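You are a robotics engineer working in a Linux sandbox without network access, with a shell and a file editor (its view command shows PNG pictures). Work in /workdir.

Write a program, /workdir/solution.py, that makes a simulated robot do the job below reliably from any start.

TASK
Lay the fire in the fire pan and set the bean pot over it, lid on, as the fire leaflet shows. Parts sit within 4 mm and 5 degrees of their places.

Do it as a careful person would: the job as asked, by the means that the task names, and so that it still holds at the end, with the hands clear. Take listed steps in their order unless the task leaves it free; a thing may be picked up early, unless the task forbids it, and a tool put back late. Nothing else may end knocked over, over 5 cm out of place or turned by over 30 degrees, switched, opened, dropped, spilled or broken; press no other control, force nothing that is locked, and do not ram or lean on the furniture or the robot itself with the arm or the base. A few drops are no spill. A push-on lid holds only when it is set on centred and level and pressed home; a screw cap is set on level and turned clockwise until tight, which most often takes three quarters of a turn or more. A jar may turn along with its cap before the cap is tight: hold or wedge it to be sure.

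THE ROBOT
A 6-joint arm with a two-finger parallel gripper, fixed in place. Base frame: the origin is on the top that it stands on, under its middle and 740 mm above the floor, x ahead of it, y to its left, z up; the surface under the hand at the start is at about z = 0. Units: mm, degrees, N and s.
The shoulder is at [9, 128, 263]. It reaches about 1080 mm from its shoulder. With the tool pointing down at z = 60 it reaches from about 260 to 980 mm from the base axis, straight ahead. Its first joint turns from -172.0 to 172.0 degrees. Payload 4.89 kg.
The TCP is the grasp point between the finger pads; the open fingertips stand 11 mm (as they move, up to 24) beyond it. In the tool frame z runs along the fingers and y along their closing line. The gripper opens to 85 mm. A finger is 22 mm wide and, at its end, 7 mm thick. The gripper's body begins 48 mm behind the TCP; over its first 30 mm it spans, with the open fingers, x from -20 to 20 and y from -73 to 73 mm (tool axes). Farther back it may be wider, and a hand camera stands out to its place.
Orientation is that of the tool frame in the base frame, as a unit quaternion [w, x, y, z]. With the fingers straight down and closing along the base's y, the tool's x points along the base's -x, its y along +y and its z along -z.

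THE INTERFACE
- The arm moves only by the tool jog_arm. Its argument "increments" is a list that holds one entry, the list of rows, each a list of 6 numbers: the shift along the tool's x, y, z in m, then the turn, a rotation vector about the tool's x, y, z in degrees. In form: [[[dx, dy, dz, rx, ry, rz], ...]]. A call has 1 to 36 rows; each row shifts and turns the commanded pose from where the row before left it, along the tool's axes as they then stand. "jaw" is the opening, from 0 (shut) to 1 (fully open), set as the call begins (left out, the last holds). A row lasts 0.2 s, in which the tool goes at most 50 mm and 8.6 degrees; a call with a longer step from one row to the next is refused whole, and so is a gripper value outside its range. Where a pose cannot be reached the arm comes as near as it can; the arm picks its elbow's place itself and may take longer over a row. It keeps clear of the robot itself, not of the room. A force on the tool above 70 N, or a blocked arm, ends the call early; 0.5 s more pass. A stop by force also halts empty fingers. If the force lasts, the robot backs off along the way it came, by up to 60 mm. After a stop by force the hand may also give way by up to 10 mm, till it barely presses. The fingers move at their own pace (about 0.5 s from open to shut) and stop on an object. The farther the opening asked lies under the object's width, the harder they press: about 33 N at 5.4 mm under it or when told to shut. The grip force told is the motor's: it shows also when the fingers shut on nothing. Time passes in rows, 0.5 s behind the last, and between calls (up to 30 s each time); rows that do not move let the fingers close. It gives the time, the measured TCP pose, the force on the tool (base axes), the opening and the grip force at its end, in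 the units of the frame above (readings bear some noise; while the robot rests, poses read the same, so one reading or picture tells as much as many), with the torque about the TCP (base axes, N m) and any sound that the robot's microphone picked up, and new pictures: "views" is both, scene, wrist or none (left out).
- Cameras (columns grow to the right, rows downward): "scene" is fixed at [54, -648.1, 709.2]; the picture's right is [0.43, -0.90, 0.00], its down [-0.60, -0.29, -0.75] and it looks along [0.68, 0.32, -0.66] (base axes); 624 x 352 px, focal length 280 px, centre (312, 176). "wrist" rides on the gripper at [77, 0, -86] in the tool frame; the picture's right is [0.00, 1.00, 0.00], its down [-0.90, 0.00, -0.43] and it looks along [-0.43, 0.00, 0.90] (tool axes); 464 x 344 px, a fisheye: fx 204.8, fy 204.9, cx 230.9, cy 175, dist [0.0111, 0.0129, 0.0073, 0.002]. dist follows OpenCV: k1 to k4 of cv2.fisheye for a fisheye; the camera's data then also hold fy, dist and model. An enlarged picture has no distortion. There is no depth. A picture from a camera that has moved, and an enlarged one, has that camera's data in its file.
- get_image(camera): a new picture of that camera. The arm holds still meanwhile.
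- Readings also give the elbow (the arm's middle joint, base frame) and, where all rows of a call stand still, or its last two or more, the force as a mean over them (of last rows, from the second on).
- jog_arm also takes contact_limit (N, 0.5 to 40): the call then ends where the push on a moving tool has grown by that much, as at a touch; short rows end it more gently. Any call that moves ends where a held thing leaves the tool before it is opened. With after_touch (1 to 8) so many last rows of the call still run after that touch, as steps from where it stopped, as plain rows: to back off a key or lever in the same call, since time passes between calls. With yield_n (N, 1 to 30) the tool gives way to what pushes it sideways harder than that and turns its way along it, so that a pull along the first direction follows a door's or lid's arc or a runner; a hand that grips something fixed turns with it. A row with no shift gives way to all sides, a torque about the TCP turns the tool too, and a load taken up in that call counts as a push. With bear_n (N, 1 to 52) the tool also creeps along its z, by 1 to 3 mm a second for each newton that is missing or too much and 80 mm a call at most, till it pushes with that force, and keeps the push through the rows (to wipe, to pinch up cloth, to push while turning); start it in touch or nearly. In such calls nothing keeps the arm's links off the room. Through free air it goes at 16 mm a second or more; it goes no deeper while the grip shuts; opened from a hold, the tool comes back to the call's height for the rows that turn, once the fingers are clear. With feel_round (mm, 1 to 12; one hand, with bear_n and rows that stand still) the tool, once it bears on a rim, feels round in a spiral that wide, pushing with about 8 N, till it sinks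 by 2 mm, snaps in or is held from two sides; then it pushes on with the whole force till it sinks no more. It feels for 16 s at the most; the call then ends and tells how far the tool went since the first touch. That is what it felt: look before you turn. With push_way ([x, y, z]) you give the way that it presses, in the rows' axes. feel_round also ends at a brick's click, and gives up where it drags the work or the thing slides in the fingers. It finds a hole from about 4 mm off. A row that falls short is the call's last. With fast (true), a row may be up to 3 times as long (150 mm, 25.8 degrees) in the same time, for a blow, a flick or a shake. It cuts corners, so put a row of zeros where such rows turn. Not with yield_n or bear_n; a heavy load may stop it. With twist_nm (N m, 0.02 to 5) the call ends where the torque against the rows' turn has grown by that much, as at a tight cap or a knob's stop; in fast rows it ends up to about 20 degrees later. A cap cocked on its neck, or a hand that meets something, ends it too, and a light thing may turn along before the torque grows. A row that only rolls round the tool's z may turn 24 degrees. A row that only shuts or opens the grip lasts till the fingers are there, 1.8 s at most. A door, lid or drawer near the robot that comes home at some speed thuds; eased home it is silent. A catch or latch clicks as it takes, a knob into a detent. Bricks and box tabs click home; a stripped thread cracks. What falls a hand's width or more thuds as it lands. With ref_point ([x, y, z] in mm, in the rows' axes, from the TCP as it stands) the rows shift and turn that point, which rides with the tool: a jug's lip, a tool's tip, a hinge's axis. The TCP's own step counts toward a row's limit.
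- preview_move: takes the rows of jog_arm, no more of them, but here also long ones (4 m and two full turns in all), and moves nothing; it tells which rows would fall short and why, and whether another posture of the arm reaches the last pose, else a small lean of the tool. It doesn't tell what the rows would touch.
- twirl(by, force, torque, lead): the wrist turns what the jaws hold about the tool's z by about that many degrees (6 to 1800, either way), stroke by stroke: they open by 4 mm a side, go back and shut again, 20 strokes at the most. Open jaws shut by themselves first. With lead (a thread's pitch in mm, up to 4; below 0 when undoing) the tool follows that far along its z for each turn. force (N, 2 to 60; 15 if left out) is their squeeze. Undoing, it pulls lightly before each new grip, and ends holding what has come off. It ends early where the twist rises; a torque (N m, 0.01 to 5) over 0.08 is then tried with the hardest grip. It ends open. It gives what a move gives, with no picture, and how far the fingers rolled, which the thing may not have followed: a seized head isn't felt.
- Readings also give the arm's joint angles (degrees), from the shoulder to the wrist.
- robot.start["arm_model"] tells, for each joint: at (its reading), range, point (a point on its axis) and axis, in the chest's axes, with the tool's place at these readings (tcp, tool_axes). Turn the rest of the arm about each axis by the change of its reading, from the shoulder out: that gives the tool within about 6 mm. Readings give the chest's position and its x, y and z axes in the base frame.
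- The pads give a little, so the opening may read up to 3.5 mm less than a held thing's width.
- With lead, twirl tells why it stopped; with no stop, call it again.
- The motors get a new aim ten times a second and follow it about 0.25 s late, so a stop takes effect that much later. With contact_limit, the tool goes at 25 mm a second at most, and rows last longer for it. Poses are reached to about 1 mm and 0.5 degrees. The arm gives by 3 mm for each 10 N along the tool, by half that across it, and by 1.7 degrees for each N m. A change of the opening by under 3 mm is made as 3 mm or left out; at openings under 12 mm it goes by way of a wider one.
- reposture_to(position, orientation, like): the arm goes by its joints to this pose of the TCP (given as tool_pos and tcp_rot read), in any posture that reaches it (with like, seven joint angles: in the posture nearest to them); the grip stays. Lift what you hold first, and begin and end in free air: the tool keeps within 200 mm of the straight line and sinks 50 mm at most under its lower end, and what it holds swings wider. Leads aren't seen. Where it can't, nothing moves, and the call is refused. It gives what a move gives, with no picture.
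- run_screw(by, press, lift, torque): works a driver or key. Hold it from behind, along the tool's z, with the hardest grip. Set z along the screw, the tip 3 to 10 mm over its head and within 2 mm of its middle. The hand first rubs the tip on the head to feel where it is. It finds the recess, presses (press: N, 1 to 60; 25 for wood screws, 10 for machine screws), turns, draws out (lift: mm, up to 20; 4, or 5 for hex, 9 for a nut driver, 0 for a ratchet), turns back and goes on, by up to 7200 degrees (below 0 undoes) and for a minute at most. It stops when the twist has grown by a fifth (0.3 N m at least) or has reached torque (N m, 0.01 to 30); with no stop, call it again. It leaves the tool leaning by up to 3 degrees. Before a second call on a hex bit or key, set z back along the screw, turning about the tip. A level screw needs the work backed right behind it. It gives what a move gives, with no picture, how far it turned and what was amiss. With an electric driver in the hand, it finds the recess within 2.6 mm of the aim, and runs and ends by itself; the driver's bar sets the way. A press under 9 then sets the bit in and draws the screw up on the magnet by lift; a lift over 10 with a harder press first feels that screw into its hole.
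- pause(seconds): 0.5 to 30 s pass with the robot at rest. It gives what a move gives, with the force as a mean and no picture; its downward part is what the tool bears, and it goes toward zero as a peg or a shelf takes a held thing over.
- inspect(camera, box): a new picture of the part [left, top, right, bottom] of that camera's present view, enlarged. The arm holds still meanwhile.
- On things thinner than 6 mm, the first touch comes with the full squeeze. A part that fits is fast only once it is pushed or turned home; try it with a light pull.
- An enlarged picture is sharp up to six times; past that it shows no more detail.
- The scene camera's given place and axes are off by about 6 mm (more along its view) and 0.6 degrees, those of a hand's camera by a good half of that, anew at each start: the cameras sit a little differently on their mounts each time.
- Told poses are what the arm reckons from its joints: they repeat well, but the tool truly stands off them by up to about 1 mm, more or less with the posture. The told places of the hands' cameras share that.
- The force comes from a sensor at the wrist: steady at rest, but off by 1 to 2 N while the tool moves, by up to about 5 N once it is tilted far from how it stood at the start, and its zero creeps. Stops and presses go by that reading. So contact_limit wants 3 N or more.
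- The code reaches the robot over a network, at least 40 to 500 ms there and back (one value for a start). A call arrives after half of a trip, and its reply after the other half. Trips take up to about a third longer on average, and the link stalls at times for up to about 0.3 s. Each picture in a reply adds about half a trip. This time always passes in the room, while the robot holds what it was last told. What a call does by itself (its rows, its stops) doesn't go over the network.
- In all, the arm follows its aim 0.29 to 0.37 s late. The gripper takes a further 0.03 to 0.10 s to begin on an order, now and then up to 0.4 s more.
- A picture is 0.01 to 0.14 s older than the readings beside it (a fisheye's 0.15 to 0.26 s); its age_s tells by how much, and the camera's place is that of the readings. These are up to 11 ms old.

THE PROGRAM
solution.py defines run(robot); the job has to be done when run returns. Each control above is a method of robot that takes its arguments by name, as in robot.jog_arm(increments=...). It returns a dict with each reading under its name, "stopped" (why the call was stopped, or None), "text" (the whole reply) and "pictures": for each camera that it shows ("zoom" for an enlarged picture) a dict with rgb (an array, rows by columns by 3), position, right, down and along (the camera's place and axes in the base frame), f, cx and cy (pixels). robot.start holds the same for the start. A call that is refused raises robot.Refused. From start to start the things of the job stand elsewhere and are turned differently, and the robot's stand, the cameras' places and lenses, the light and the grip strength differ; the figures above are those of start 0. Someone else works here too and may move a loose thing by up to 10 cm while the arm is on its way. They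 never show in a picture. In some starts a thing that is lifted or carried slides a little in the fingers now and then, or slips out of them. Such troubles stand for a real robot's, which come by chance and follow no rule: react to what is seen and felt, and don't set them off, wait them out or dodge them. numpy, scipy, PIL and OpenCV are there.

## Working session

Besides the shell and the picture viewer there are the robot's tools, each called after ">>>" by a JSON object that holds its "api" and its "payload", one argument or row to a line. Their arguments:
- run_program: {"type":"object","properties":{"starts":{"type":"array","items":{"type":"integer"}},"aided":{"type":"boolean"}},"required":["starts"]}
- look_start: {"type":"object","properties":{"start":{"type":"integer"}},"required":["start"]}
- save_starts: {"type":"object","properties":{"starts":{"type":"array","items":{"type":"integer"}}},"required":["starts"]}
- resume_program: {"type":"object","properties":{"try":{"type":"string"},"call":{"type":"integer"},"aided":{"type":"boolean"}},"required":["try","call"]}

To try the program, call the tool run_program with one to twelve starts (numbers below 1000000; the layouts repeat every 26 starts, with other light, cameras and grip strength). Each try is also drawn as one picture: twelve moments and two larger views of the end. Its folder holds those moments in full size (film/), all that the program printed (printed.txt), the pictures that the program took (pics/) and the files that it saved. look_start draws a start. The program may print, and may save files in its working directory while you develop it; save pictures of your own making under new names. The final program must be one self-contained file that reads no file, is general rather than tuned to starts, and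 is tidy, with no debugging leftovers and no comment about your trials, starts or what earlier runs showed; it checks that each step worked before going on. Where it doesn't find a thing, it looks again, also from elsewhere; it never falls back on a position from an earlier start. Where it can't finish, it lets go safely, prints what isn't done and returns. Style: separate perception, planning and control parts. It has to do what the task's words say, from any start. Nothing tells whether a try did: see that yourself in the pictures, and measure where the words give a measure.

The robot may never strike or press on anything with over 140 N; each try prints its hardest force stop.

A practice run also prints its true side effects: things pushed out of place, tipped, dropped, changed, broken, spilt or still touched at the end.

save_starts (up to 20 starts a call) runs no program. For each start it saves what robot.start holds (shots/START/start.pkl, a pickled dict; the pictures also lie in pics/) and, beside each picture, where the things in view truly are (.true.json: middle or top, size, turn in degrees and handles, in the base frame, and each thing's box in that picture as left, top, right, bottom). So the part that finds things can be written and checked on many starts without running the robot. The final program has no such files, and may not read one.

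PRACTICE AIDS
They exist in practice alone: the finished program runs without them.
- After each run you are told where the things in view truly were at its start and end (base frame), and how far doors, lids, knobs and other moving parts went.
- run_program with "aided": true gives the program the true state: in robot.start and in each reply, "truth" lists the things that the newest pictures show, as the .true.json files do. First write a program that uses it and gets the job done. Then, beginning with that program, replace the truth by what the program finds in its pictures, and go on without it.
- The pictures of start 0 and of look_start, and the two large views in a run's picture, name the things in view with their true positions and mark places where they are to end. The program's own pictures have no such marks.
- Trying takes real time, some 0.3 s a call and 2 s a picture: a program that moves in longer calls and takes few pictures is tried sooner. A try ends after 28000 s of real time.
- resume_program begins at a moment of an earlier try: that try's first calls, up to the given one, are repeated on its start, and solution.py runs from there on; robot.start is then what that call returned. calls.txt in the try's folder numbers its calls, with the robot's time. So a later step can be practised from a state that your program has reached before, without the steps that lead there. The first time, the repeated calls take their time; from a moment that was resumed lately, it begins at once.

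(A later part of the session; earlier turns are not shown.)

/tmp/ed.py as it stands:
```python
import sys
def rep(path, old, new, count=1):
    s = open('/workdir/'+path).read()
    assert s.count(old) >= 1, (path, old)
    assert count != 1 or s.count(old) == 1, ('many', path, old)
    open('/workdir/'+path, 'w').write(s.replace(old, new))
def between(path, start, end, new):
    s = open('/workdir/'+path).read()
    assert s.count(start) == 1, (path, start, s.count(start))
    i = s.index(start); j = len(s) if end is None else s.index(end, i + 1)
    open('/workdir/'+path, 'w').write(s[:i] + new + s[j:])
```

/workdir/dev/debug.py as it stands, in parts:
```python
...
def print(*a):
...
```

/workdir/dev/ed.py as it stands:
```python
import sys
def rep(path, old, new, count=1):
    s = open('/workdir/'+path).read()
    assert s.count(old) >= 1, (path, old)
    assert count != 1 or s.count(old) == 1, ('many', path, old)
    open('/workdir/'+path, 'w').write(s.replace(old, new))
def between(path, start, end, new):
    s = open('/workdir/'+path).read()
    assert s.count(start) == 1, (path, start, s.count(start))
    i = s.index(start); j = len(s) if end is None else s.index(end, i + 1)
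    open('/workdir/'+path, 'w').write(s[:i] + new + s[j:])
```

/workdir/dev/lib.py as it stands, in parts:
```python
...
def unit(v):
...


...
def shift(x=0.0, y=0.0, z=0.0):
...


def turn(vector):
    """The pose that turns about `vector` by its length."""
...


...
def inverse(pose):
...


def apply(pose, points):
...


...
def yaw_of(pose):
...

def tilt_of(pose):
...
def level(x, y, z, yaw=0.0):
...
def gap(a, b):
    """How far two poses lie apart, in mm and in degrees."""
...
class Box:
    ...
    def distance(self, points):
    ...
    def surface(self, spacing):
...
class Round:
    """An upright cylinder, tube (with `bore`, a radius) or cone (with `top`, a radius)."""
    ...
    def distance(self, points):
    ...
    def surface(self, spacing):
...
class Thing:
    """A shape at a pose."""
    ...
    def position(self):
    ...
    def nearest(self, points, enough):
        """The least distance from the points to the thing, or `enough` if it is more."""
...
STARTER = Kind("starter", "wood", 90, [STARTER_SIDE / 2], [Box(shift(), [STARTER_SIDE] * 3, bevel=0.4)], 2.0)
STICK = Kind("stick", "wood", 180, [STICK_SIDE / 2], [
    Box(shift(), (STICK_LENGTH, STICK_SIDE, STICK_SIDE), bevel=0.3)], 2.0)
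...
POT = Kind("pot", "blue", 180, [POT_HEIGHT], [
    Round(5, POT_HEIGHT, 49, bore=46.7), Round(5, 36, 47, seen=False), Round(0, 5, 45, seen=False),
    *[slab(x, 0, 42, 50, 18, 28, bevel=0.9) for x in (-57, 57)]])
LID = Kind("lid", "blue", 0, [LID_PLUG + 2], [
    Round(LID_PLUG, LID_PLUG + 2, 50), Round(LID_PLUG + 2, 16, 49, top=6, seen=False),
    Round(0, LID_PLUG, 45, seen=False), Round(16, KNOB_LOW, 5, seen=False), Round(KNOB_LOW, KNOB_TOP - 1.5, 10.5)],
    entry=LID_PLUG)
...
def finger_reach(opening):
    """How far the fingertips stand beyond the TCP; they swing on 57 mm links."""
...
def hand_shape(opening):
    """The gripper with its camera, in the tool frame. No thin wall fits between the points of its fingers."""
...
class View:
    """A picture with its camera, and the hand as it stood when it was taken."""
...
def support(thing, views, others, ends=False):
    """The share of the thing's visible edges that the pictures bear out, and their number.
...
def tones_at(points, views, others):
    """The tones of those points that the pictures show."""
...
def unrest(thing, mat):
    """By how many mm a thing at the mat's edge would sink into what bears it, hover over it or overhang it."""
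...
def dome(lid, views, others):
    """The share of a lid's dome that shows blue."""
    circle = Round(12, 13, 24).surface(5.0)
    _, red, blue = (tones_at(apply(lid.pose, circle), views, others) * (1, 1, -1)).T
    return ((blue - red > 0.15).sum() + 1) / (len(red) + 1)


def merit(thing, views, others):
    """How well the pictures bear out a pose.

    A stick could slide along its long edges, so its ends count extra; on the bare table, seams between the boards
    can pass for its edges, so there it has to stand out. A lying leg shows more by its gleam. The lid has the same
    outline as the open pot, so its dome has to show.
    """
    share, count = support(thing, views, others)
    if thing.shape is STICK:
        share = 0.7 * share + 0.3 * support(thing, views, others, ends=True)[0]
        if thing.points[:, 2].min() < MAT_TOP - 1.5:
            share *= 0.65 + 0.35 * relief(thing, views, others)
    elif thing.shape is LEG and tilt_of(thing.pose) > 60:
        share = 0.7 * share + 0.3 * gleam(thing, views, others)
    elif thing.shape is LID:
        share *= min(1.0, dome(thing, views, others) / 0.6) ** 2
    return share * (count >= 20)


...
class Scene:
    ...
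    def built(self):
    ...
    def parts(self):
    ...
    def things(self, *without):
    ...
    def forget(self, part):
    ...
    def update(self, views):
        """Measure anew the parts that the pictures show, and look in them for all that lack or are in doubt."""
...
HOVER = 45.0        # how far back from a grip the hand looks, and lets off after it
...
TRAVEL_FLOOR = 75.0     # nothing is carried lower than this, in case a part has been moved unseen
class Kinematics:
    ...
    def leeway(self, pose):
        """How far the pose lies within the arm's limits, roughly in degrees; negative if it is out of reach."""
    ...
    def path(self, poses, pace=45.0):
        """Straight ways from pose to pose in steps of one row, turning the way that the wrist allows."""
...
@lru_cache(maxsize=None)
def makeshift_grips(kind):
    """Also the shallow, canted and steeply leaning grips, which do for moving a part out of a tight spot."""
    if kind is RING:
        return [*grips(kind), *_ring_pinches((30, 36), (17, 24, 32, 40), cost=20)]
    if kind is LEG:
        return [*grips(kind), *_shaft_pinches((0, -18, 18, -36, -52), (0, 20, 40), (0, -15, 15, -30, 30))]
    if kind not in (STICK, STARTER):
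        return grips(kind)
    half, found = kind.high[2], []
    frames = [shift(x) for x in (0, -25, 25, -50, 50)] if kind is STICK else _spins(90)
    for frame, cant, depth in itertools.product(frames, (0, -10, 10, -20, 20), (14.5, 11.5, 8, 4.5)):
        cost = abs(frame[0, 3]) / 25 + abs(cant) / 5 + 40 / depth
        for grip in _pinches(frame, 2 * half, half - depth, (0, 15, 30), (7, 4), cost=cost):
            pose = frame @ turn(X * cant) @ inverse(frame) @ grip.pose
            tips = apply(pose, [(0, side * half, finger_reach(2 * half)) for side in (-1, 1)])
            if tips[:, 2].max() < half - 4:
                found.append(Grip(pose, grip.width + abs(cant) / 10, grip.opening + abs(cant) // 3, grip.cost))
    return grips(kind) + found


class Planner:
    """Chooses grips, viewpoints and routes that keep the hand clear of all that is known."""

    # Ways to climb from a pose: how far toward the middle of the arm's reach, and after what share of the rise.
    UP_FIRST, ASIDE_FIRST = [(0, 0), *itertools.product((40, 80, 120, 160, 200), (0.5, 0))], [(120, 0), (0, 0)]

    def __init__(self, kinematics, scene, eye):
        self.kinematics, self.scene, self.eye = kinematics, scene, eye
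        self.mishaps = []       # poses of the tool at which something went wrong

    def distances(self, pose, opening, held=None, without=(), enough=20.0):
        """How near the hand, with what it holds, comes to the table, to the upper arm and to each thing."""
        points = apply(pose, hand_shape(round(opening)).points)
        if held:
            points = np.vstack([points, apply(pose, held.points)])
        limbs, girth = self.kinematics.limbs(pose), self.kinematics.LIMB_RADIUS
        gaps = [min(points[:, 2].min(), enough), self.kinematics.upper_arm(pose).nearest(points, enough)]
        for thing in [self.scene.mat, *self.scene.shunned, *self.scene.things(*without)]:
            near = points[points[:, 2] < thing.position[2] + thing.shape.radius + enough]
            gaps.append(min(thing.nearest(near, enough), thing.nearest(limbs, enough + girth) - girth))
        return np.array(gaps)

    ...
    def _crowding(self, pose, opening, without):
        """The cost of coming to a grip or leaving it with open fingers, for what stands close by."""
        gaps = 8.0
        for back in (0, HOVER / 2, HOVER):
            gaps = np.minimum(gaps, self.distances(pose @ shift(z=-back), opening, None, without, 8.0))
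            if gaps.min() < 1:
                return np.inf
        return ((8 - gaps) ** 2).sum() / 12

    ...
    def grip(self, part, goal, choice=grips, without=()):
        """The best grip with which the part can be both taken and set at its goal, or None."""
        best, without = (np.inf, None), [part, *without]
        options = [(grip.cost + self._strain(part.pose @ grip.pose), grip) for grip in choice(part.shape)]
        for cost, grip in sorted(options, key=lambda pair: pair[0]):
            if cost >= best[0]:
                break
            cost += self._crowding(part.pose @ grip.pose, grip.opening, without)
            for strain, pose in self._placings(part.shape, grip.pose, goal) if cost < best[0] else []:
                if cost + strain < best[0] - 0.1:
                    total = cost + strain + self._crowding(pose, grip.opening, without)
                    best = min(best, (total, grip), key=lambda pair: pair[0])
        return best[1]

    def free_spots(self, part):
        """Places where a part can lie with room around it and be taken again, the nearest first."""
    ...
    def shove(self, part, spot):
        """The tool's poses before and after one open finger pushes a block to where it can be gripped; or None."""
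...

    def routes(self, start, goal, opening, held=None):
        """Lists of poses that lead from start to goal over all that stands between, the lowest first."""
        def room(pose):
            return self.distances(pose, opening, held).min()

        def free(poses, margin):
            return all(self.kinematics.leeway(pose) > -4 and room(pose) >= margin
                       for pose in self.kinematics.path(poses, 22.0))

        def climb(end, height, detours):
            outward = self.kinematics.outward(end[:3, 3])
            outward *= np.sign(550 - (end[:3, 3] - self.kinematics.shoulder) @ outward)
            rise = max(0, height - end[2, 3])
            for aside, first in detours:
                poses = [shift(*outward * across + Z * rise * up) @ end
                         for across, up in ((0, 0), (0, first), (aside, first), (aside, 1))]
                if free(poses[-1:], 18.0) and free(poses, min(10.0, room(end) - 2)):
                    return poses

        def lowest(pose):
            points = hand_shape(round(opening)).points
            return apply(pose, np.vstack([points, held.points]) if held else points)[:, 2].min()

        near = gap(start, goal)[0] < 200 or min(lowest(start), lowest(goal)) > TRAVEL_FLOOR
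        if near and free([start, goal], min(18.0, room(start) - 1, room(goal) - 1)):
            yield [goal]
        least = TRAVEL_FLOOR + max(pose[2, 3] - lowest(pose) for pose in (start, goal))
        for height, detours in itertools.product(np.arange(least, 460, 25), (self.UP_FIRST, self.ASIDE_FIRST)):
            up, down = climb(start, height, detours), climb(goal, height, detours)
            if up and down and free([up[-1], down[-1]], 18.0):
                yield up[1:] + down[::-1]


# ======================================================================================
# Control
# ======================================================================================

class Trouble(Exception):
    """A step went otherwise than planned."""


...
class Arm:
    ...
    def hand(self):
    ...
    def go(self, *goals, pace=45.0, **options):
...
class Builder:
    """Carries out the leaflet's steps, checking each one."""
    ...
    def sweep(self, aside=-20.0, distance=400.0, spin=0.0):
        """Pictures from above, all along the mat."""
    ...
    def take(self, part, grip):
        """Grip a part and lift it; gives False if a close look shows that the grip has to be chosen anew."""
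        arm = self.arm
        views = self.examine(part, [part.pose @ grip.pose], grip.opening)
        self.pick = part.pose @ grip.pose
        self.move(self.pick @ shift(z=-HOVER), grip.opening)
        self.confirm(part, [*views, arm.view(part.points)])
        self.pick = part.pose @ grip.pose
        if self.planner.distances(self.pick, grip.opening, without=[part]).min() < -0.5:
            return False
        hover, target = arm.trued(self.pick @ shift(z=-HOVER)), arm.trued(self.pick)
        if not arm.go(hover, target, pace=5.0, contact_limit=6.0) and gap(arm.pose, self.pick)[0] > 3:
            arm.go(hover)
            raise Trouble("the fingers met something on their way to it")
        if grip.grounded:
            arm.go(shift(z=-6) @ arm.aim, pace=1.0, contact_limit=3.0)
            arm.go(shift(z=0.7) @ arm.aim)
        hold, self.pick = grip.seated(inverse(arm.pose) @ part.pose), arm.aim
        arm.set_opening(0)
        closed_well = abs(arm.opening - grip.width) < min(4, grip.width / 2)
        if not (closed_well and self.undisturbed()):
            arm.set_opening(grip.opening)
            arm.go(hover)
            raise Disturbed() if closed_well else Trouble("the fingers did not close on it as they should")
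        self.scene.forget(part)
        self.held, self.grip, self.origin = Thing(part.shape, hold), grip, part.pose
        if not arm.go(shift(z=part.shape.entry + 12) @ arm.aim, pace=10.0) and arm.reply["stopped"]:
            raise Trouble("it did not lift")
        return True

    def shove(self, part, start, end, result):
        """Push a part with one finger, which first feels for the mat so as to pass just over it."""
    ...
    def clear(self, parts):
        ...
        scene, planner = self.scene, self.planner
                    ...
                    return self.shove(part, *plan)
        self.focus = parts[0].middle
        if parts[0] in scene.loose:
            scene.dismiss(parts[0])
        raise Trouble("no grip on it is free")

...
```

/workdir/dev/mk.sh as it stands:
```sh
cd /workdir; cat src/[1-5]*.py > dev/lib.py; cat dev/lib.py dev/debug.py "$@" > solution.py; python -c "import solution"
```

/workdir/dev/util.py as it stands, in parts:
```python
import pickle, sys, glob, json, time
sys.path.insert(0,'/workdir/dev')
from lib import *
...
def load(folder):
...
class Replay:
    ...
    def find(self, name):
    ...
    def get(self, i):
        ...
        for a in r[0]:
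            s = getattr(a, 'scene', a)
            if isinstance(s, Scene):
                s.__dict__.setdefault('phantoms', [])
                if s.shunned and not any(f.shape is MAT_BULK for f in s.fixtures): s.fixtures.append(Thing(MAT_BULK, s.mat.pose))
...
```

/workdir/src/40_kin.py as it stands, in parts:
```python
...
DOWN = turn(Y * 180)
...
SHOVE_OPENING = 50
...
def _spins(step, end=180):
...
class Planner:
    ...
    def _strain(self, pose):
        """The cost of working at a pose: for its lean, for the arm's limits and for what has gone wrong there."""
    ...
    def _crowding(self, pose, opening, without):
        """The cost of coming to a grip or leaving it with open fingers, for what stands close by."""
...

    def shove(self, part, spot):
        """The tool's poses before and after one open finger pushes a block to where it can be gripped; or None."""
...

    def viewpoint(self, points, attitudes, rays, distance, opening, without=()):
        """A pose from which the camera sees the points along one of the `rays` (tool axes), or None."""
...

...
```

```bash
cd /workdir; python - <<'E'
import sys
sys.path.insert(0,'/workdir/dev')
from ed import *
rep('src/35_find.py', '''    circle = Round(12, 13, 24).surface(5.0)
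    _, red, blue = (tones_at(apply(lid.pose, circle), views, others) * (1, 1, -1)).T
    return ((blue - red > 0.15).sum() + 1) / (len(red) + 1)
''', '''    circle = apply(lid.pose, Round(13, 14, 20).surface(4.0))
    _, red, blue = (tones_at(circle, views, [lid, *others]) * (1, 1, -1)).T
    return ((blue - red > 0.15).sum() + 1) / (len(red) + 1)
''')
rep('src/35_find.py', "min(1.0, dome(thing, views, others) / 0.6) ** 2", "min(1.0, dome(thing, views, others) / 0.7) ** 2")
E
cat src/[1-5]*.py > dev/lib.py; cd dev; export OMP_NUM_THREADS=1 OPENBLAS_NUM_THREADS=1; python t34.py | cut -c5- | sed 's/1.00/1/g'
cat > t35.py <<'E'
from util import *
# the open pot of the failed try, seen in its last four pictures
R=Replay('/workdir/runs/034_start68'); (scene,old),k=R.get(R.find('update')[-1])
views=[]
for n in (785,789,794,798):
    j=json.load(open(f'/workdir/runs/033_start68/pics/{n}_zoom.json')); j['rgb']=cv2.imread(f'/workdir/runs/033_start68/pics/{n}_zoom.png')[...,::-1].copy()
    v=View(j,old[0].hand,old[0].mount); v.hand=Thing(hand_shape(85), v.told@inverse(old[0].told)@old[0].hand.pose); views.append(v)
lid=scene.built[-1]
print('dome',dome(lid,views,scene.things(lid)),'support',support(lid,views,scene.things(lid)),'merit',merit(lid,views,scene.things(lid)))
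scene.update(views); print(len(scene.built),[p.shape.name for p in scene.loose])
scene.update(views); print(len(scene.built),[p.shape.name for p in scene.loose])
E
python t35.py
```

```text
start0 upd 1
start1 upd 0.94 cf 0.92 cf 1 OPEN 0.06 chk 1 hand 1
start18 upd 0.85 cf 0.96 cf 1 OPEN 0.04 chk 1 hand 1
start19 upd 0.94 cf 0.96 cf 1 OPEN 0.02 chk 1 hand 1
start15 upd 0.94 (0.92 1 0.84 1) cf 0.87 cf 1 SIDEOPEN 0.62 side 0.43 OPEN 0.04 chk 1 hand 1
start17
start18 upd 0.98 OPEN 0.02 chk 0.92 hand 1
start19 upd 0.95 (0.96 1 0.84 1) cf 0.96 cf 1 SIDEOPEN 1 side 0.82 OPEN 0.02 chk 1 hand 1
start20 upd 0.93 (0.88 1 0.84 1) cf 0.96 cf 0.94 SIDEOPEN 0.94 side 0.83 OPEN 0.02 chk 1 hand 1
start22 upd 0.94 (0.92 1 0.84 1) cf 1 cf 1 SIDEOPEN 1 side 0.89 OPEN 0.35 chk 1 hand 1
start24 upd 0.93 (0.88 1 0.84 1) cf 0.98 cf 1 side 0.73 side 0.73 OPEN 0.02 chk 0.92 hand 1
start25 upd 1 (0.98 1 1 1) cf 1 cf 1 SIDEOPEN 1 side 0.73 OPEN 0.06 chk 1 hand 1
start17 upd 1
start18 upd 0.92 (0.92 1 0.76 1) cf 0.94 cf 1 SIDEOPEN 0.95 side 0.85 OPEN 0.02 chk 1 hand 1
start20 upd 0.93 (0.86 1 0.84 1) cf 0.98 cf 1 SIDEOPEN 0.87 side 0.80 OPEN 0.04 chk 1 hand 1
start24 upd 0.94 (0.88 1 0.88 1) cf 1 cf 1 SIDEOPEN 0.83 side 0.65 OPEN 0.02 chk 1 hand 1
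start17 upd 1
start32 upd 0.94 (0.90 1 0.86 1) cf 0.92 cf 1 SIDEOPEN 1 side 0.82 OPEN 0.04 chk 1 hand 1
start45 upd 0.94 (0.98 1 0.76 1) cf 1 cf 1 SIDEOPEN 0.66 side 1 OPEN 0.02 chk 1 hand 1
start47 upd 0.96 (0.92 1 0.92 1) cf 1 cf 1 SIDEOPEN 0.98 side 1 OPEN 0.06 chk 1 hand 1
start49 upd 0.96 (0.88 1 0.96 1) cf 0.90 cf 1 SIDEOPEN 0.58 side 1 OPEN 0.04 chk 1 hand 1
start51 upd 0.97 (0.96 1 0.90 1) cf 0.94 cf 1 SIDEOPEN 0.98 side 1 OPEN 0.06 chk 1 hand 1
start17 upd 0.96 (0.94 1 0.90 1) cf 1 cf 1 SIDEOPEN 0.98 side 1 OPEN 0.02 chk 1 hand 1
start52 upd 1 (1 1 1 1) cf 1 cf 1 SIDEOPEN 0.68 side 0.87 OPEN 0.04 chk 1 hand 1
start53 upd 1 (0.98 1 1 1) cf 1 cf 1 SIDEOPEN 0.98 side 0.59 OPEN 0.02 chk 1 hand 1
start54 upd 0.92 (0.86 1 0.80 1) cf 1 cf 1 SIDEOPEN 0.73 side 1 OPEN 0.06 chk 0.92 hand 1
start55 upd 0.92 (0.96 1 0.73 1) cf 0.86 cf 1 SIDEOPEN 0.66 side 0.58 OPEN 0.02 chk 1 hand 1
start56 upd 0.95 (0.96 1 0.82 1) cf 0.96 cf 1 SIDEOPEN 1 side 0.86 OPEN 0.02 chk 1 hand 1
start57 upd 0.91 (0.90 1 0.73 1) cf 1 cf 1 SIDEOPEN 1 side 0.57 OPEN 0.02 chk 1 hand 1
start59 upd 1 (1 1 1 1) cf 0.96 cf 1 SIDEOPEN 1 side 1 OPEN 0.08 chk 1 hand 1
start60 upd 0.94 (1 1 0.75 1) cf 1 cf 1 SIDEOPEN 1 side 0.92 OPEN 0.02 chk 1 hand 1
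start62 upd 0.98 (0.96 1 0.94 1) cf 1 cf 1 SIDEOPEN 1 side 1 OPEN 0.02 chk 1 hand 1
start64 upd 1
start68 upd 0.98 (0.92 1 0.98 1) cf 1 cf 1 SIDEOPEN 0.86 side 0.96 OPEN 0.02 chk 1 hand 1
dome 0.004975124378109453 support (np.float64(0.4110467319232339), 795) merit 2.076361677869329e-05
16 []
16 []
```

```bash
cd /workdir; python - <<'E'
import sys
sys.path.insert(0,'/workdir/dev')
from ed import *
s=open('src/40_kin.py').read()
i=s.index('    def routes(self, start, goal, opening, held=None):')
s=s[:i]+'''    def routes(self, start, goal, opening, held=None):
        """Lists of poses that lead from start to goal over all that stands between, the lowest first.

        What is held keeps over the mat and low for as long as there is room, so that it would not fall far.
        """
        def room(pose):
            return self.distances(pose, opening, held).min()

        def free(poses, margin):
            return all(self.kinematics.leeway(pose) > -4 and room(pose) >= margin
                       for pose in self.kinematics.path(poses, 22.0))

        def climb(end, height, detours):
            outward = self.kinematics.outward(end[:3, 3])
            ways = [unit((self.scene.mat.position - end[:3, 3]) * (1, 1, 0))] * bool(held)
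            ways.append(outward * np.sign(550 - (end[:3, 3] - self.kinematics.shoulder) @ outward))
            rise = max(0, height - end[2, 3])
            for way, (aside, first) in itertools.product(ways, detours):
                poses = [shift(*way * across + Z * rise * up) @ end
                         for across, up in ((0, 0), (0, first), (aside, first), (aside, 1))]
                if free(poses[-1:], 18.0) and free(poses, min(10.0, room(end) - 2)):
                    return poses

        def late_climbs(low, high):
            for share in (0.4, 0.5, 0.6, 0.7, 0.8):
                top = shift(*(low - high)[:2, 3] * share) @ high
                poses = [shift(z=(low - high)[2, 3]) @ top, top]
                if free(poses[:1], 25.0) and free([low, *poses, high], 18.0):
                    yield poses

        def lowest(pose):
            points = hand_shape(round(opening)).points
            return apply(pose, np.vstack([points, held.points]) if held else points)[:, 2].min()

        near = gap(start, goal)[0] < 200 or min(lowest(start), lowest(goal)) > TRAVEL_FLOOR
        if near and free([start, goal], min(18.0, room(start) - 1, room(goal) - 1)):
            yield [goal]
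        least = TRAVEL_FLOOR + max(pose[2, 3] - lowest(pose) for pose in (start, goal))
        low = climb(start, least, self.UP_FIRST) if held else None
        for height, detours in itertools.product(np.arange(least, 460, 25), (self.UP_FIRST, self.ASIDE_FIRST)):
            up, down = climb(start, height, detours), climb(goal, height, detours)
            if up and down and free([up[-1], down[-1]], 18.0):
                if low and up[-1][2, 3] > low[-1][2, 3] + 30:
                    for poses in itertools.islice(late_climbs(low[-1], down[-1]), 1):
                        yield low[1:] + poses + down[::-1]
                yield up[1:] + down[::-1]
'''
open('src/40_kin.py','w').write(s)
rep('src/40_kin.py', '''    # Ways to climb from a pose: how far toward the middle of the arm's reach, and after what share of the rise.
''', '''    # Ways to climb from a pose: how far aside the hand goes, and after what share of the rise.
''')
rep('src/40_kin.py', '''        self.mishaps = []       # poses of the tool at which something went wrong
''', '''        self.mishaps = []       # poses of the tool at which something went wrong
        self.bumps = []         # places where the fingers met something although they seemed to have room
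''')
rep('src/40_kin.py', '''        """The cost of coming to a grip or leaving it with open fingers, for what stands close by."""
        gaps = 8.0
        for back in (0, HOVER / 2, HOVER):
            gaps = np.minimum(gaps, self.distances(pose @ shift(z=-back), opening, None, without, 8.0))
            if gaps.min() < 1:
                return np.inf
''', '''        """The cost of coming to a grip or leaving it with open fingers, for what stands close by."""
        gaps, bumps = 8.0, sum(np.linalg.norm(pose[:3, 3] - place) < 90 for place in self.bumps)
        for back in (0, HOVER / 2, HOVER):
            gaps = np.minimum(gaps, self.distances(pose @ shift(z=-back), opening, None, without, 8.0))
            if gaps[:3].min() < 1 or gaps[3:].min() < 1 + min(bumps, 2):
                return np.inf
''')
rep('src/40_kin.py', '''        """How near the hand, with what it holds, comes to the table, to the upper arm and to each thing."""''',
 '''        """How near the hand, with what it holds, comes to the table, the upper arm, the mat and each thing."""''')
rep('src/55_job.py', '''            arm.go(hover)
            raise Trouble("the fingers met something on their way to it")
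''', '''            self.planner.bumps.append(arm.pose[:3, 3])
            arm.go(hover)
            raise Trouble("the fingers met something on their way to it")
''')
rep('src/55_job.py', '''        self.focus = parts[0].middle
        if parts[0] in scene.loose:
''', '''        self.focus, planner.bumps = parts[0].middle, []
        if parts[0] in scene.loose:
''')
rep('src/55_job.py', '''        self.scene.forget(part)
        self.held, self.grip, self.origin''', '''        self.scene.forget(part)
        self.planner.bumps = []
        self.held, self.grip, self.origin''')
rep('dev/util.py', "            s = getattr(a, 'scene', a)\n", "            s = getattr(a, 'scene', a)\n            if isinstance(a, Planner): a.__dict__.setdefault('bumps', [])\n")
E
cat src/[1-5]*.py > dev/lib.py; cd dev; export OMP_NUM_THREADS=1 OPENBLAS_NUM_THREADS=1; cat > t31.py <<'E'
from util import *
R=Replay('/workdir/runs/034_start62')
for i in R.find('grip'):
    (planner,part,goal,*r),k=R.get(i)
    if part.shape is STICK: break
scene=planner.scene
for y,yaw in ((38,-1),(44,0),(50,0),(34,0),(28,0)):
  for nb in (0,2):
    part.pose=level(550,y,21,yaw); planner.bumps=[part.position]*nb; t=time.time()
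    g=planner.grip(part,goal); how='regular'
    if not g:
        spots=list(itertools.islice(planner.free_spots(part),3))
        g=next(filter(None,(planner.grip(part,s,makeshift_grips) for s in spots)),None); how='makeshift'
    if not g: print(y,nb,'shove',planner.shove(part,spots[0]) is not None,round(time.time()-t,1)); continue
    pose=part.pose@g.pose
    print(y,nb,how,pose[:3,3], 'lean',round(180-tilt_of(pose)), g.opening, round(g.cost,1), planner.distances(pose,g.opening,without=[part])[:6],round(time.time()-t,1))
E
python t31.py; cat > t36.py <<'E'
from util import *
for f in sys.argv[1:]:
    R=Replay('/workdir/runs/'+f); T=0
    for i in R.find('routes'):
        (planner,start,goal,opening,*h),k=R.get(i)
        if not h or not h[0]: continue
        t=time.time(); r=next(planner.routes(start,goal,opening,*h),None); T+=time.time()-t
        pts=[tuple(start[:3,3].round().astype(int).tolist())]
        for p in r:
            q=tuple(p[:3,3].round().astype(int).tolist())
            if q!=pts[-1]: pts.append(q)
        if len(pts)>4 or h[0].shape in (LID,POT): print(h[0].shape.name,*pts)
    print(f,'cpu',round(T,1))
E
python t36.py 034_start68 032_start57 032_start54
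```

```text
38 0 makeshift [574.92  33.17  45.92] lean 10 29 8.6 [18.9  20.    6.79 20.    1.11 20.  ] 5.5
38 2 makeshift [599.84  28.47  44.78] lean 20 32 11.6 [15.   20.    2.9  20.    3.02 20.  ] 5.3
44 0 shove False 13.6
44 2 shove False 13.8
50 0 makeshift [550.   50.   42.8] lean 0 32 3.5 [19.34 20.    7.23 20.    2.09 20.  ] 2.9
50 2 shove False 13.0
34 0 regular [582.   34.   39.8] lean 0 24 2.5 [15.75 20.    3.65 20.    2.43 20.  ] 1.5
34 2 makeshift [550.    25.35  44.78] lean 20 32 9.6 [15.   20.    2.89 20.    6.28 20.  ] 5.6
28 0 regular [582.   28.   39.8] lean 0 28 2.1 [16.01 20.    3.9  20.    6.43 20.  ] 1.7
28 2 regular [582.   28.   39.8] lean 0 28 2.1 [16.01 20.    3.9  20.    6.43 20.  ] 1.3
pot (940, 180, 87) (940, 180, 212) (606, 159, 221)
pot (936, 205, 86) (936, 205, 213) (628, 147, 222)
lid (298, -105, 77) (404, -48, 77) (404, -48, 145) (590, -7, 260) (599, 113, 260)
034_start68 cpu 3.3
ring (318, -85, 71) (335, -121, 71) (335, -121, 201) (533, -314, 201) (533, -314, 190)
pot (765, -558, 87) (765, -558, 212) (459, -364, 221)
lid (152, -230, 76) (260, -283, 76) (260, -283, 171) (416, -423, 261) (503, -340, 261)
032_start57 cpu 3.2
starter (449, -321, 52) (449, -321, 128) (595, -306, 128) (595, -306, 80) (594, -186, 80)
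pot (944, -143, 86) (944, -143, 212) (571, -227, 221)
lid (314, -390, 77) (314, -390, 122) (594, -306, 262) (596, -186, 262)
032_start54 cpu 2.4
```

```bash
cd /workdir; python - <<'E'
import sys
sys.path.insert(0,'/workdir/dev')
from ed import *
rep('src/40_kin.py', "if free(poses[:1], 25.0) and free([low, *poses, high], 18.0):", "if free(poses[:1], 18.0) and free([low, *poses, high], 18.0):")
between('src/40_kin.py', '    def shove(self, part, spot):', '    def viewpoint(', '''    def _pushes(self, part):
        """Frames along whose y a block may be pushed, each with how far its face lies behind and how far to push."""
        half = part.shape.high
        across = _spins(90, 360) if part.shape is STARTER else _spins(180, 360)
        for length, spin in itertools.product((14, 18, 22, 26), across):
            yield spin, half[1], length
        if part.shape is STICK:
            for length, angle, aside in itertools.product((25, 45, 65, 85), (90, 270), (0, -6, 6)):
                yield turn(Z * angle) @ shift(aside), half[0], length

    def shove(self, part, spot):
        """The tool's poses before and after one open finger pushes a block to where it can be gripped; or None."""
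        opening, mat, others = SHOVE_OPENING, self.scene.mat, self.scene.things(part)
        for frame, behind, length in self._pushes(part):
            frame = level(*part.position, yaw_of(part.pose)) @ frame
            moved = part.moved(shift(*frame[:3, 1] * length))
            blocked = any(other.nearest(moved.points, 2.0) < min(2, other.nearest(part.points, 2.0) - 1)
                          for other in others)
            if blocked or unrest(moved, mat) > 1 or mat.distance(moved.position[None])[0] > 35:
                continue
            for depth, flip, cant in itertools.product((10, 7, 3.6, 1.8), (0, 180), (0, 8, 14, 20, 25)):
                tool = frame @ shift(0, -behind - 3, part.shape.high[2] - depth) @ turn(X * cant) @ shift(y=opening / 2)
                tool = tool @ turn(Z * flip) @ DOWN @ shift(z=-finger_reach(opening))
                poses = [shift(*frame[:3, 1] * (length + 3) * share) @ tool for share in (0, 0.5, 1)]
                if all(self._strain(pose) + self._crowding(pose, opening, [part]) < np.inf for pose in poses):
                    if self.grip(moved, spot, makeshift_grips, [part]):
                        return tool, poses[-1], moved.pose
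                    break
        return None

''')
E
grep -n "SHOVE_OPENING" src/*.py
```

```text
src/40_kin.py:9:SHOVE_OPENING = 50
src/40_kin.py:277:        opening, mat, others = SHOVE_OPENING, self.scene.mat, self.scene.things(part)
src/55_job.py:176:        self.move(start @ shift(z=-HOVER), SHOVE_OPENING)
```

```bash
cd /workdir; python - <<'E'
import sys
sys.path.insert(0,'/workdir/dev')
from ed import *
rep('src/40_kin.py', '''                if all(self._strain(pose) + self._crowding(pose, opening, [part]) < np.inf for pose in poses):
''', '''                clear = part.nearest(apply(tool, hand_shape(opening).points), 2.0) >= 2
                if clear and all(self._strain(pose) + self._crowding(pose, opening, [part]) < np.inf for pose in poses):
''')
rep('src/40_kin.py', '''            cost += self._crowding(part.pose @ grip.pose, grip.opening, without)
''', '''            cost += self._crowding(part.pose @ grip.pose, grip.opening, without)
            if cost < best[0] and self.distances(part.pose @ grip.pose, grip.width, None, without, 1.0)[3:].min() < 0:
                continue    # the fingers would catch something else as they close
''')
E
cat src/[1-5]*.py > dev/lib.py; cd dev; export OMP_NUM_THREADS=1 OPENBLAS_NUM_THREADS=1
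python - <<'E'
s=open('t31.py').read()
s=s.replace("planner.shove(part,spots[0]) is not None,","[pp(p) for p in (planner.shove(part,spots[0]) or [])[::2]],").replace("for y,yaw in ((38,-1),(44,0),(50,0),(34,0),(28,0)):","for x,y,yaw in ((550,38,-1),(550,44,0),(550,50,0),(595,46,0),(790,39,0),(790,34,0),(947,32,0)):").replace("level(550,y,21,yaw)","level(x,y,21,yaw)").replace("for nb in (0,2)","for nb in (0,)")
open('t31.py','w').write(s)
E
python t31.py;  python t36.py 034_start68 032_start57 032_start54
```

```text
38 0 makeshift [574.92  33.17  45.92] lean 10 29 8.6 [18.9  20.    6.79 20.    1.11 20.  ] 5.3
44 0 shove ['[596.33  44.    46.47] yaw -90.0 tilt 166.0', '[525.  44.  21.] yaw 0.0 tilt 0.0'] 14.0
50 0 shove ['[596.33  44.    46.47] yaw -90.0 tilt 166.0', '[525.  50.  21.] yaw 0.0 tilt 0.0'] 15.6
46 0 shove ['[641.33  46.    46.47] yaw -90.0 tilt 166.0', '[530.  46.  21.] yaw 0.0 tilt 0.0'] 41.9
39 0 shove ['[836.33  39.    46.47] yaw -90.0 tilt 166.0', '[765.  39.  21.] yaw 0.0 tilt 0.0'] 10.4
34 0 shove ['[836.33  34.    46.47] yaw -90.0 tilt 166.0', '[765.  34.  21.] yaw 0.0 tilt 0.0'] 10.4
32 0 shove ['[900.67  38.    46.47] yaw 90.0 tilt 166.0', '[972.  32.  21.] yaw 0.0 tilt 0.0'] 9.3
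stick (994, 35, 53) (994, 35, 104) (730, 84, 104) (730, 84, 154) (554, 116, 154) (554, 116, 135)
leg (430, 87, 172) (430, 87, 191) (504, 120, 191) (504, 120, 241) (677, 196, 241) (677, 196, 189)
leg (430, 32, 172) (430, 32, 191) (528, 31, 191) (528, 31, 241) (677, 30, 241) (677, 30, 189)
ring (284, 164, 72) (284, 164, 101) (379, 161, 101) (379, 161, 190) (599, 155, 190)
pot (940, 180, 87) (940, 180, 137) (773, 169, 137) (773, 169, 221) (606, 159, 221)
pot (936, 205, 86) (936, 205, 138) (782, 176, 138) (782, 176, 222) (628, 147, 222)
lid (298, -105, 77) (404, -48, 77) (404, -48, 145) (590, -7, 260) (599, 113, 260)
034_start68 cpu 3.3
stick (502, -621, 52) (502, -621, 103) (490, -497, 103) (490, -497, 153) (472, -312, 153) (472, -312, 134)
leg (366, -241, 172) (366, -241, 191) (441, -271, 191) (441, -271, 241) (617, -340, 241) (617, -340, 188)
leg (327, -279, 172) (327, -279, 192) (397, -350, 192) (397, -350, 242) (501, -458, 242) (501, -458, 189)
ring (318, -85, 71) (335, -121, 71) (335, -121, 101) (375, -159, 101) (375, -159, 201) (533, -314, 201) (533, -314, 190)
pot (765, -558, 87) (765, -558, 137) (612, -461, 137) (612, -461, 221) (459, -364, 221)
lid (152, -230, 76) (152, -230, 99) (224, -265, 99) (224, -265, 121) (301, -328, 121) (301, -328, 261) (416, -423, 261) (503, -340, 261)
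032_start57 cpu 3.3
starter (449, -321, 52) (449, -321, 128) (595, -306, 128) (595, -306, 80) (594, -186, 80)
stick (944, -339, 53) (944, -339, 105) (710, -246, 105) (710, -246, 155) (554, -184, 155) (554, -184, 136)
leg (429, -212, 172) (429, -212, 191) (504, -179, 191) (504, -179, 241) (677, -103, 241) (677, -103, 188)
leg (429, -268, 172) (429, -268, 191) (528, -268, 191) (528, -268, 241) (677, -269, 241) (677, -269, 188)
ring (282, -218, 72) (282, -218, 101) (377, -221, 101) (377, -221, 189) (598, -228, 189)
pot (944, -143, 86) (944, -143, 137) (720, -194, 137) (720, -194, 221) (571, -227, 221)
lid (314, -390, 77) (314, -390, 122) (594, -306, 262) (596, -186, 262)
032_start54 cpu 2.5
```

```bash
cd /workdir; sed -i 's/(90, 270), (0, -6, 6))/(90, 270), (-6, 6, 0))/' src/40_kin.py; cat > dev/crowd.py <<'E'

# ---- test: push sticks close to the pan and to each other first, then do the job
_survey = Builder.survey
def _crowd(b):
    _survey(b)
    scene = b.scene; pan = scene.pan.pose
    def push(local, length):
        at = apply(pan, (*local, 9))
        part = min((p for p in scene.loose if p.shape is STICK), key=lambda p: np.linalg.norm(p.position - at))
        if np.linalg.norm(part.position - at) > 6: return
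        frame = level(*part.position, yaw_of(pan))
        tool = frame @ shift(0, -12, -1) @ turn(X * 25) @ shift(y=25) @ DOWN @ shift(z=-finger_reach(50))
        end = shift(*frame[:3, 1] * (length + 3)) @ tool
        print('NOTE crowd', part.position, length)
        b.shove(part, tool, end, shift(*frame[:3, 1] * length) @ part.pose)
    push((0, -152), 34); push((195, -152), 28); push((352, -152), 26)
    b.unsure = False
    scene.update(b.sweep())
Builder.survey = _crowd
E
sh dev/mk.sh dev/crowd.py
```

```text
(no output)
```

>>> {"api": "run_program", "payload": {
  "starts": [67,64,63],
  "aided": true
}}

```text
start 67: the program ran to its end; ended at 862 s after 481 calls; force stops 0; side effects: none; picture: runs/035_start67/film.png
truly, at the start (base frame, mm): fire grate middle [750.0, 193.0, 18.0], turned 0.0 degrees; fire starter middle [422.0, 9.0, 27.0], turned -35.0 degrees; kindling stick middle [545.0, 11.0, 21.0], turned 0.0 degrees; kindling stick middle [545.0, -38.0, 21.0], turned 0.0 degrees; kindling stick middle [740.0, 60.0, 21.0], turned 0.0 degrees; kindling stick middle [740.0, 11.0, 21.0], turned 0.0 degrees; kindling stick middle [712.0, -52.0, 21.0], turned 32.0 degrees; kindling stick middle [897.0, 60.0, 21.0], turned 0.0 degrees; kindling stick middle [897.0, 11.0, 21.0], turned 0.0 degrees; kindling stick middle [894.0, -68.0, 19.0], turned -161.0 degrees; steel leg middle [380.0, 83.0, 76.0], turned 0.0 degrees; steel leg middle [380.0, 138.0, 76.0], turned 0.0 degrees; steel leg middle [380.0, 193.0, 76.0], turned 0.0 degrees; steel leg middle [380.0, 248.0, 76.0], turned 0.0 degrees; pot ring middle [230.0, 173.0, 25.0], turned 0.0 degrees; blue bean pot middle [900.0, 183.0, 40.0], turned 0.0 degrees
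truly, at the end (base frame, mm): fire grate middle [546.0, 163.0, 22.0], turned 0.0 degrees; fire starter middle [546.0, 162.0, 42.0], turned 0.0 degrees; kindling stick middle [482.0, 44.0, 21.0], turned 0.0 degrees; kindling stick middle [545.0, 204.0, 36.0], turned 0.0 degrees; kindling stick middle [740.0, 60.0, 21.0], turned 0.0 degrees; kindling stick middle [740.0, 39.0, 21.0], turned 0.0 degrees; kindling stick middle [546.0, 123.0, 36.0], turned 0.0 degrees; kindling stick middle [897.0, 60.0, 21.0], turned 0.0 degrees; kindling stick middle [897.0, 36.0, 21.0], turned 0.0 degrees; kindling stick middle [506.0, 163.0, 54.0], turned -90.0 degrees; steel leg middle [380.0, 83.0, 76.0], turned 0.0 degrees; steel leg middle [380.0, 138.0, 76.0], turned 0.0 degrees; steel leg middle [380.0, 193.0, 76.0], turned 0.0 degrees; steel leg middle [380.0, 248.0, 76.0], turned 0.0 degrees; pot ring middle [230.0, 173.0, 25.0], turned 0.0 degrees; blue bean pot middle [900.0, 183.0, 40.0], turned 0.0 degrees

start 64: the program ran to its end; ended at 1383 s after 909 calls; force stops 0; side effects: none; picture: runs/035_start64/film.png
truly, at the start (base frame, mm): fire grate middle [750.0, 193.0, 18.0], turned 0.0 degrees; fire starter middle [412.0, -89.0, 15.0], turned -172.0 degrees; kindling stick middle [545.0, 11.0, 21.0], turned 0.0 degrees; kindling stick middle [545.0, -38.0, 21.0], turned 0.0 degrees; kindling stick middle [740.0, 60.0, 21.0], turned 0.0 degrees; kindling stick middle [740.0, 11.0, 21.0], turned 0.0 degrees; kindling stick middle [697.0, -54.0, 21.0], turned -175.0 degrees; kindling stick middle [923.0, 71.0, 21.0], turned -158.0 degrees; kindling stick middle [939.0, 10.0, 21.0], turned 1.0 degrees; kindling stick middle [897.0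, -38.0, 21.0], turned 0.0 degrees; steel leg middle [380.0, 83.0, 76.0], turned 0.0 degrees; steel leg middle [380.0, 138.0, 76.0], turned 0.0 degrees; steel leg middle [380.0, 193.0, 76.0], turned 0.0 degrees; steel leg middle [380.0, 248.0, 76.0], turned 0.0 degrees; pot ring middle [230.0, 173.0, 25.0], turned 0.0 degrees; blue bean pot middle [900.0, 183.0, 40.0], turned 0.0 degrees
truly, at the end (base frame, mm): fire grate middle [544.0, 164.0, 22.0], turned 0.0 degrees; fire starter middle [544.0, 163.0, 42.0], turned -90.0 degrees; kindling stick middle [545.0, 203.0, 72.0], turned 0.0 degrees; kindling stick middle [545.0, 203.0, 36.0], turned 0.0 degrees; kindling stick middle [585.0, 164.0, 90.0], turned 90.0 degrees; kindling stick middle [505.0, 163.0, 90.0], turned 90.0 degrees; kindling stick middle [545.0, 123.0, 36.0], turned -180.0 degrees; kindling stick middle [504.0, 164.0, 54.0], turned -90.0 degrees; kindling stick middle [546.0, 123.0, 72.0], turned 0.0 degrees; kindling stick middle [586.0, 164.0, 54.0], turned 90.0 degrees; steel leg middle [628.0, 80.0, 80.0], turned 0.0 degrees; steel leg middle [628.0, 246.0, 80.0], turned 15.0 degrees; steel leg middle [462.0, 246.0, 80.0], turned 15.0 degrees; steel leg middle [462.0, 80.0, 80.0], turned -30.0 degrees; pot ring middle [545.0, 163.0, 130.0], turned 0.0 degrees; blue bean pot middle [545.0, 166.0, 162.0], turned -91.0 degrees

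start 63: the program ran to its end; ended at 804 s after 531 calls; force stops 0; side effects: none; picture: runs/035_start63/film.png
truly, at the start (base frame, mm): fire grate middle [800.0, 193.0, 18.0], turned 0.0 degrees; fire starter middle [385.0, -86.0, 15.0], turned -25.0 degrees; kindling stick middle [595.0, 11.0, 21.0], turned 0.0 degrees; kindling stick middle [645.0, -88.0, 9.0], turned -8.0 degrees; kindling stick middle [775.0, 72.0, 21.0], turned 150.0 degrees; kindling stick middle [790.0, 11.0, 21.0], turned 0.0 degrees; kindling stick middle [790.0, -38.0, 21.0], turned 0.0 degrees; kindling stick middle [947.0, 60.0, 21.0], turned 0.0 degrees; kindling stick middle [947.0, 11.0, 21.0], turned 0.0 degrees; kindling stick middle [947.0, -38.0, 21.0], turned 0.0 degrees; steel leg middle [430.0, 83.0, 76.0], turned 0.0 degrees; steel leg middle [430.0, 138.0, 76.0], turned 0.0 degrees; steel leg middle [430.0, 193.0, 76.0], turned 0.0 degrees; steel leg middle [430.0, 248.0, 76.0], turned 0.0 degrees; pot ring middle [280.0, 173.0, 25.0], turned 0.0 degrees; blue bean pot middle [931.0, 209.0, 40.0], turned 2.0 degrees
truly, at the end (base frame, mm): fire grate middle [595.0, 163.0, 22.0], turned 0.0 degrees; fire starter middle [596.0, 163.0, 42.0], turned 90.0 degrees; kindling stick middle [531.0, 44.0, 21.0], turned 0.0 degrees; kindling stick middle [556.0, 163.0, 54.0], turned 90.0 degrees; kindling stick middle [596.0, 203.0, 36.0], turned -180.0 degrees; kindling stick middle [596.0, 123.0, 36.0], turned 0.0 degrees; kindling stick middle [636.0, 163.0, 54.0], turned 90.0 degrees; kindling stick middle [947.0, 60.0, 21.0], turned 0.0 degrees; kindling stick middle [947.0, 36.0, 21.0], turned 0.0 degrees; kindling stick middle [596.0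, 122.0, 72.0], turned 0.0 degrees; steel leg middle [430.0, 83.0, 76.0], turned 0.0 degrees; steel leg middle [430.0, 138.0, 76.0], turned 0.0 degrees; steel leg middle [430.0, 193.0, 76.0], turned 0.0 degrees; steel leg middle [430.0, 248.0, 76.0], turned 0.0 degrees; pot ring middle [280.0, 173.0, 25.0], turned 0.0 degrees; blue bean pot middle [931.0, 209.0, 40.0], turned 2.0 degrees
```

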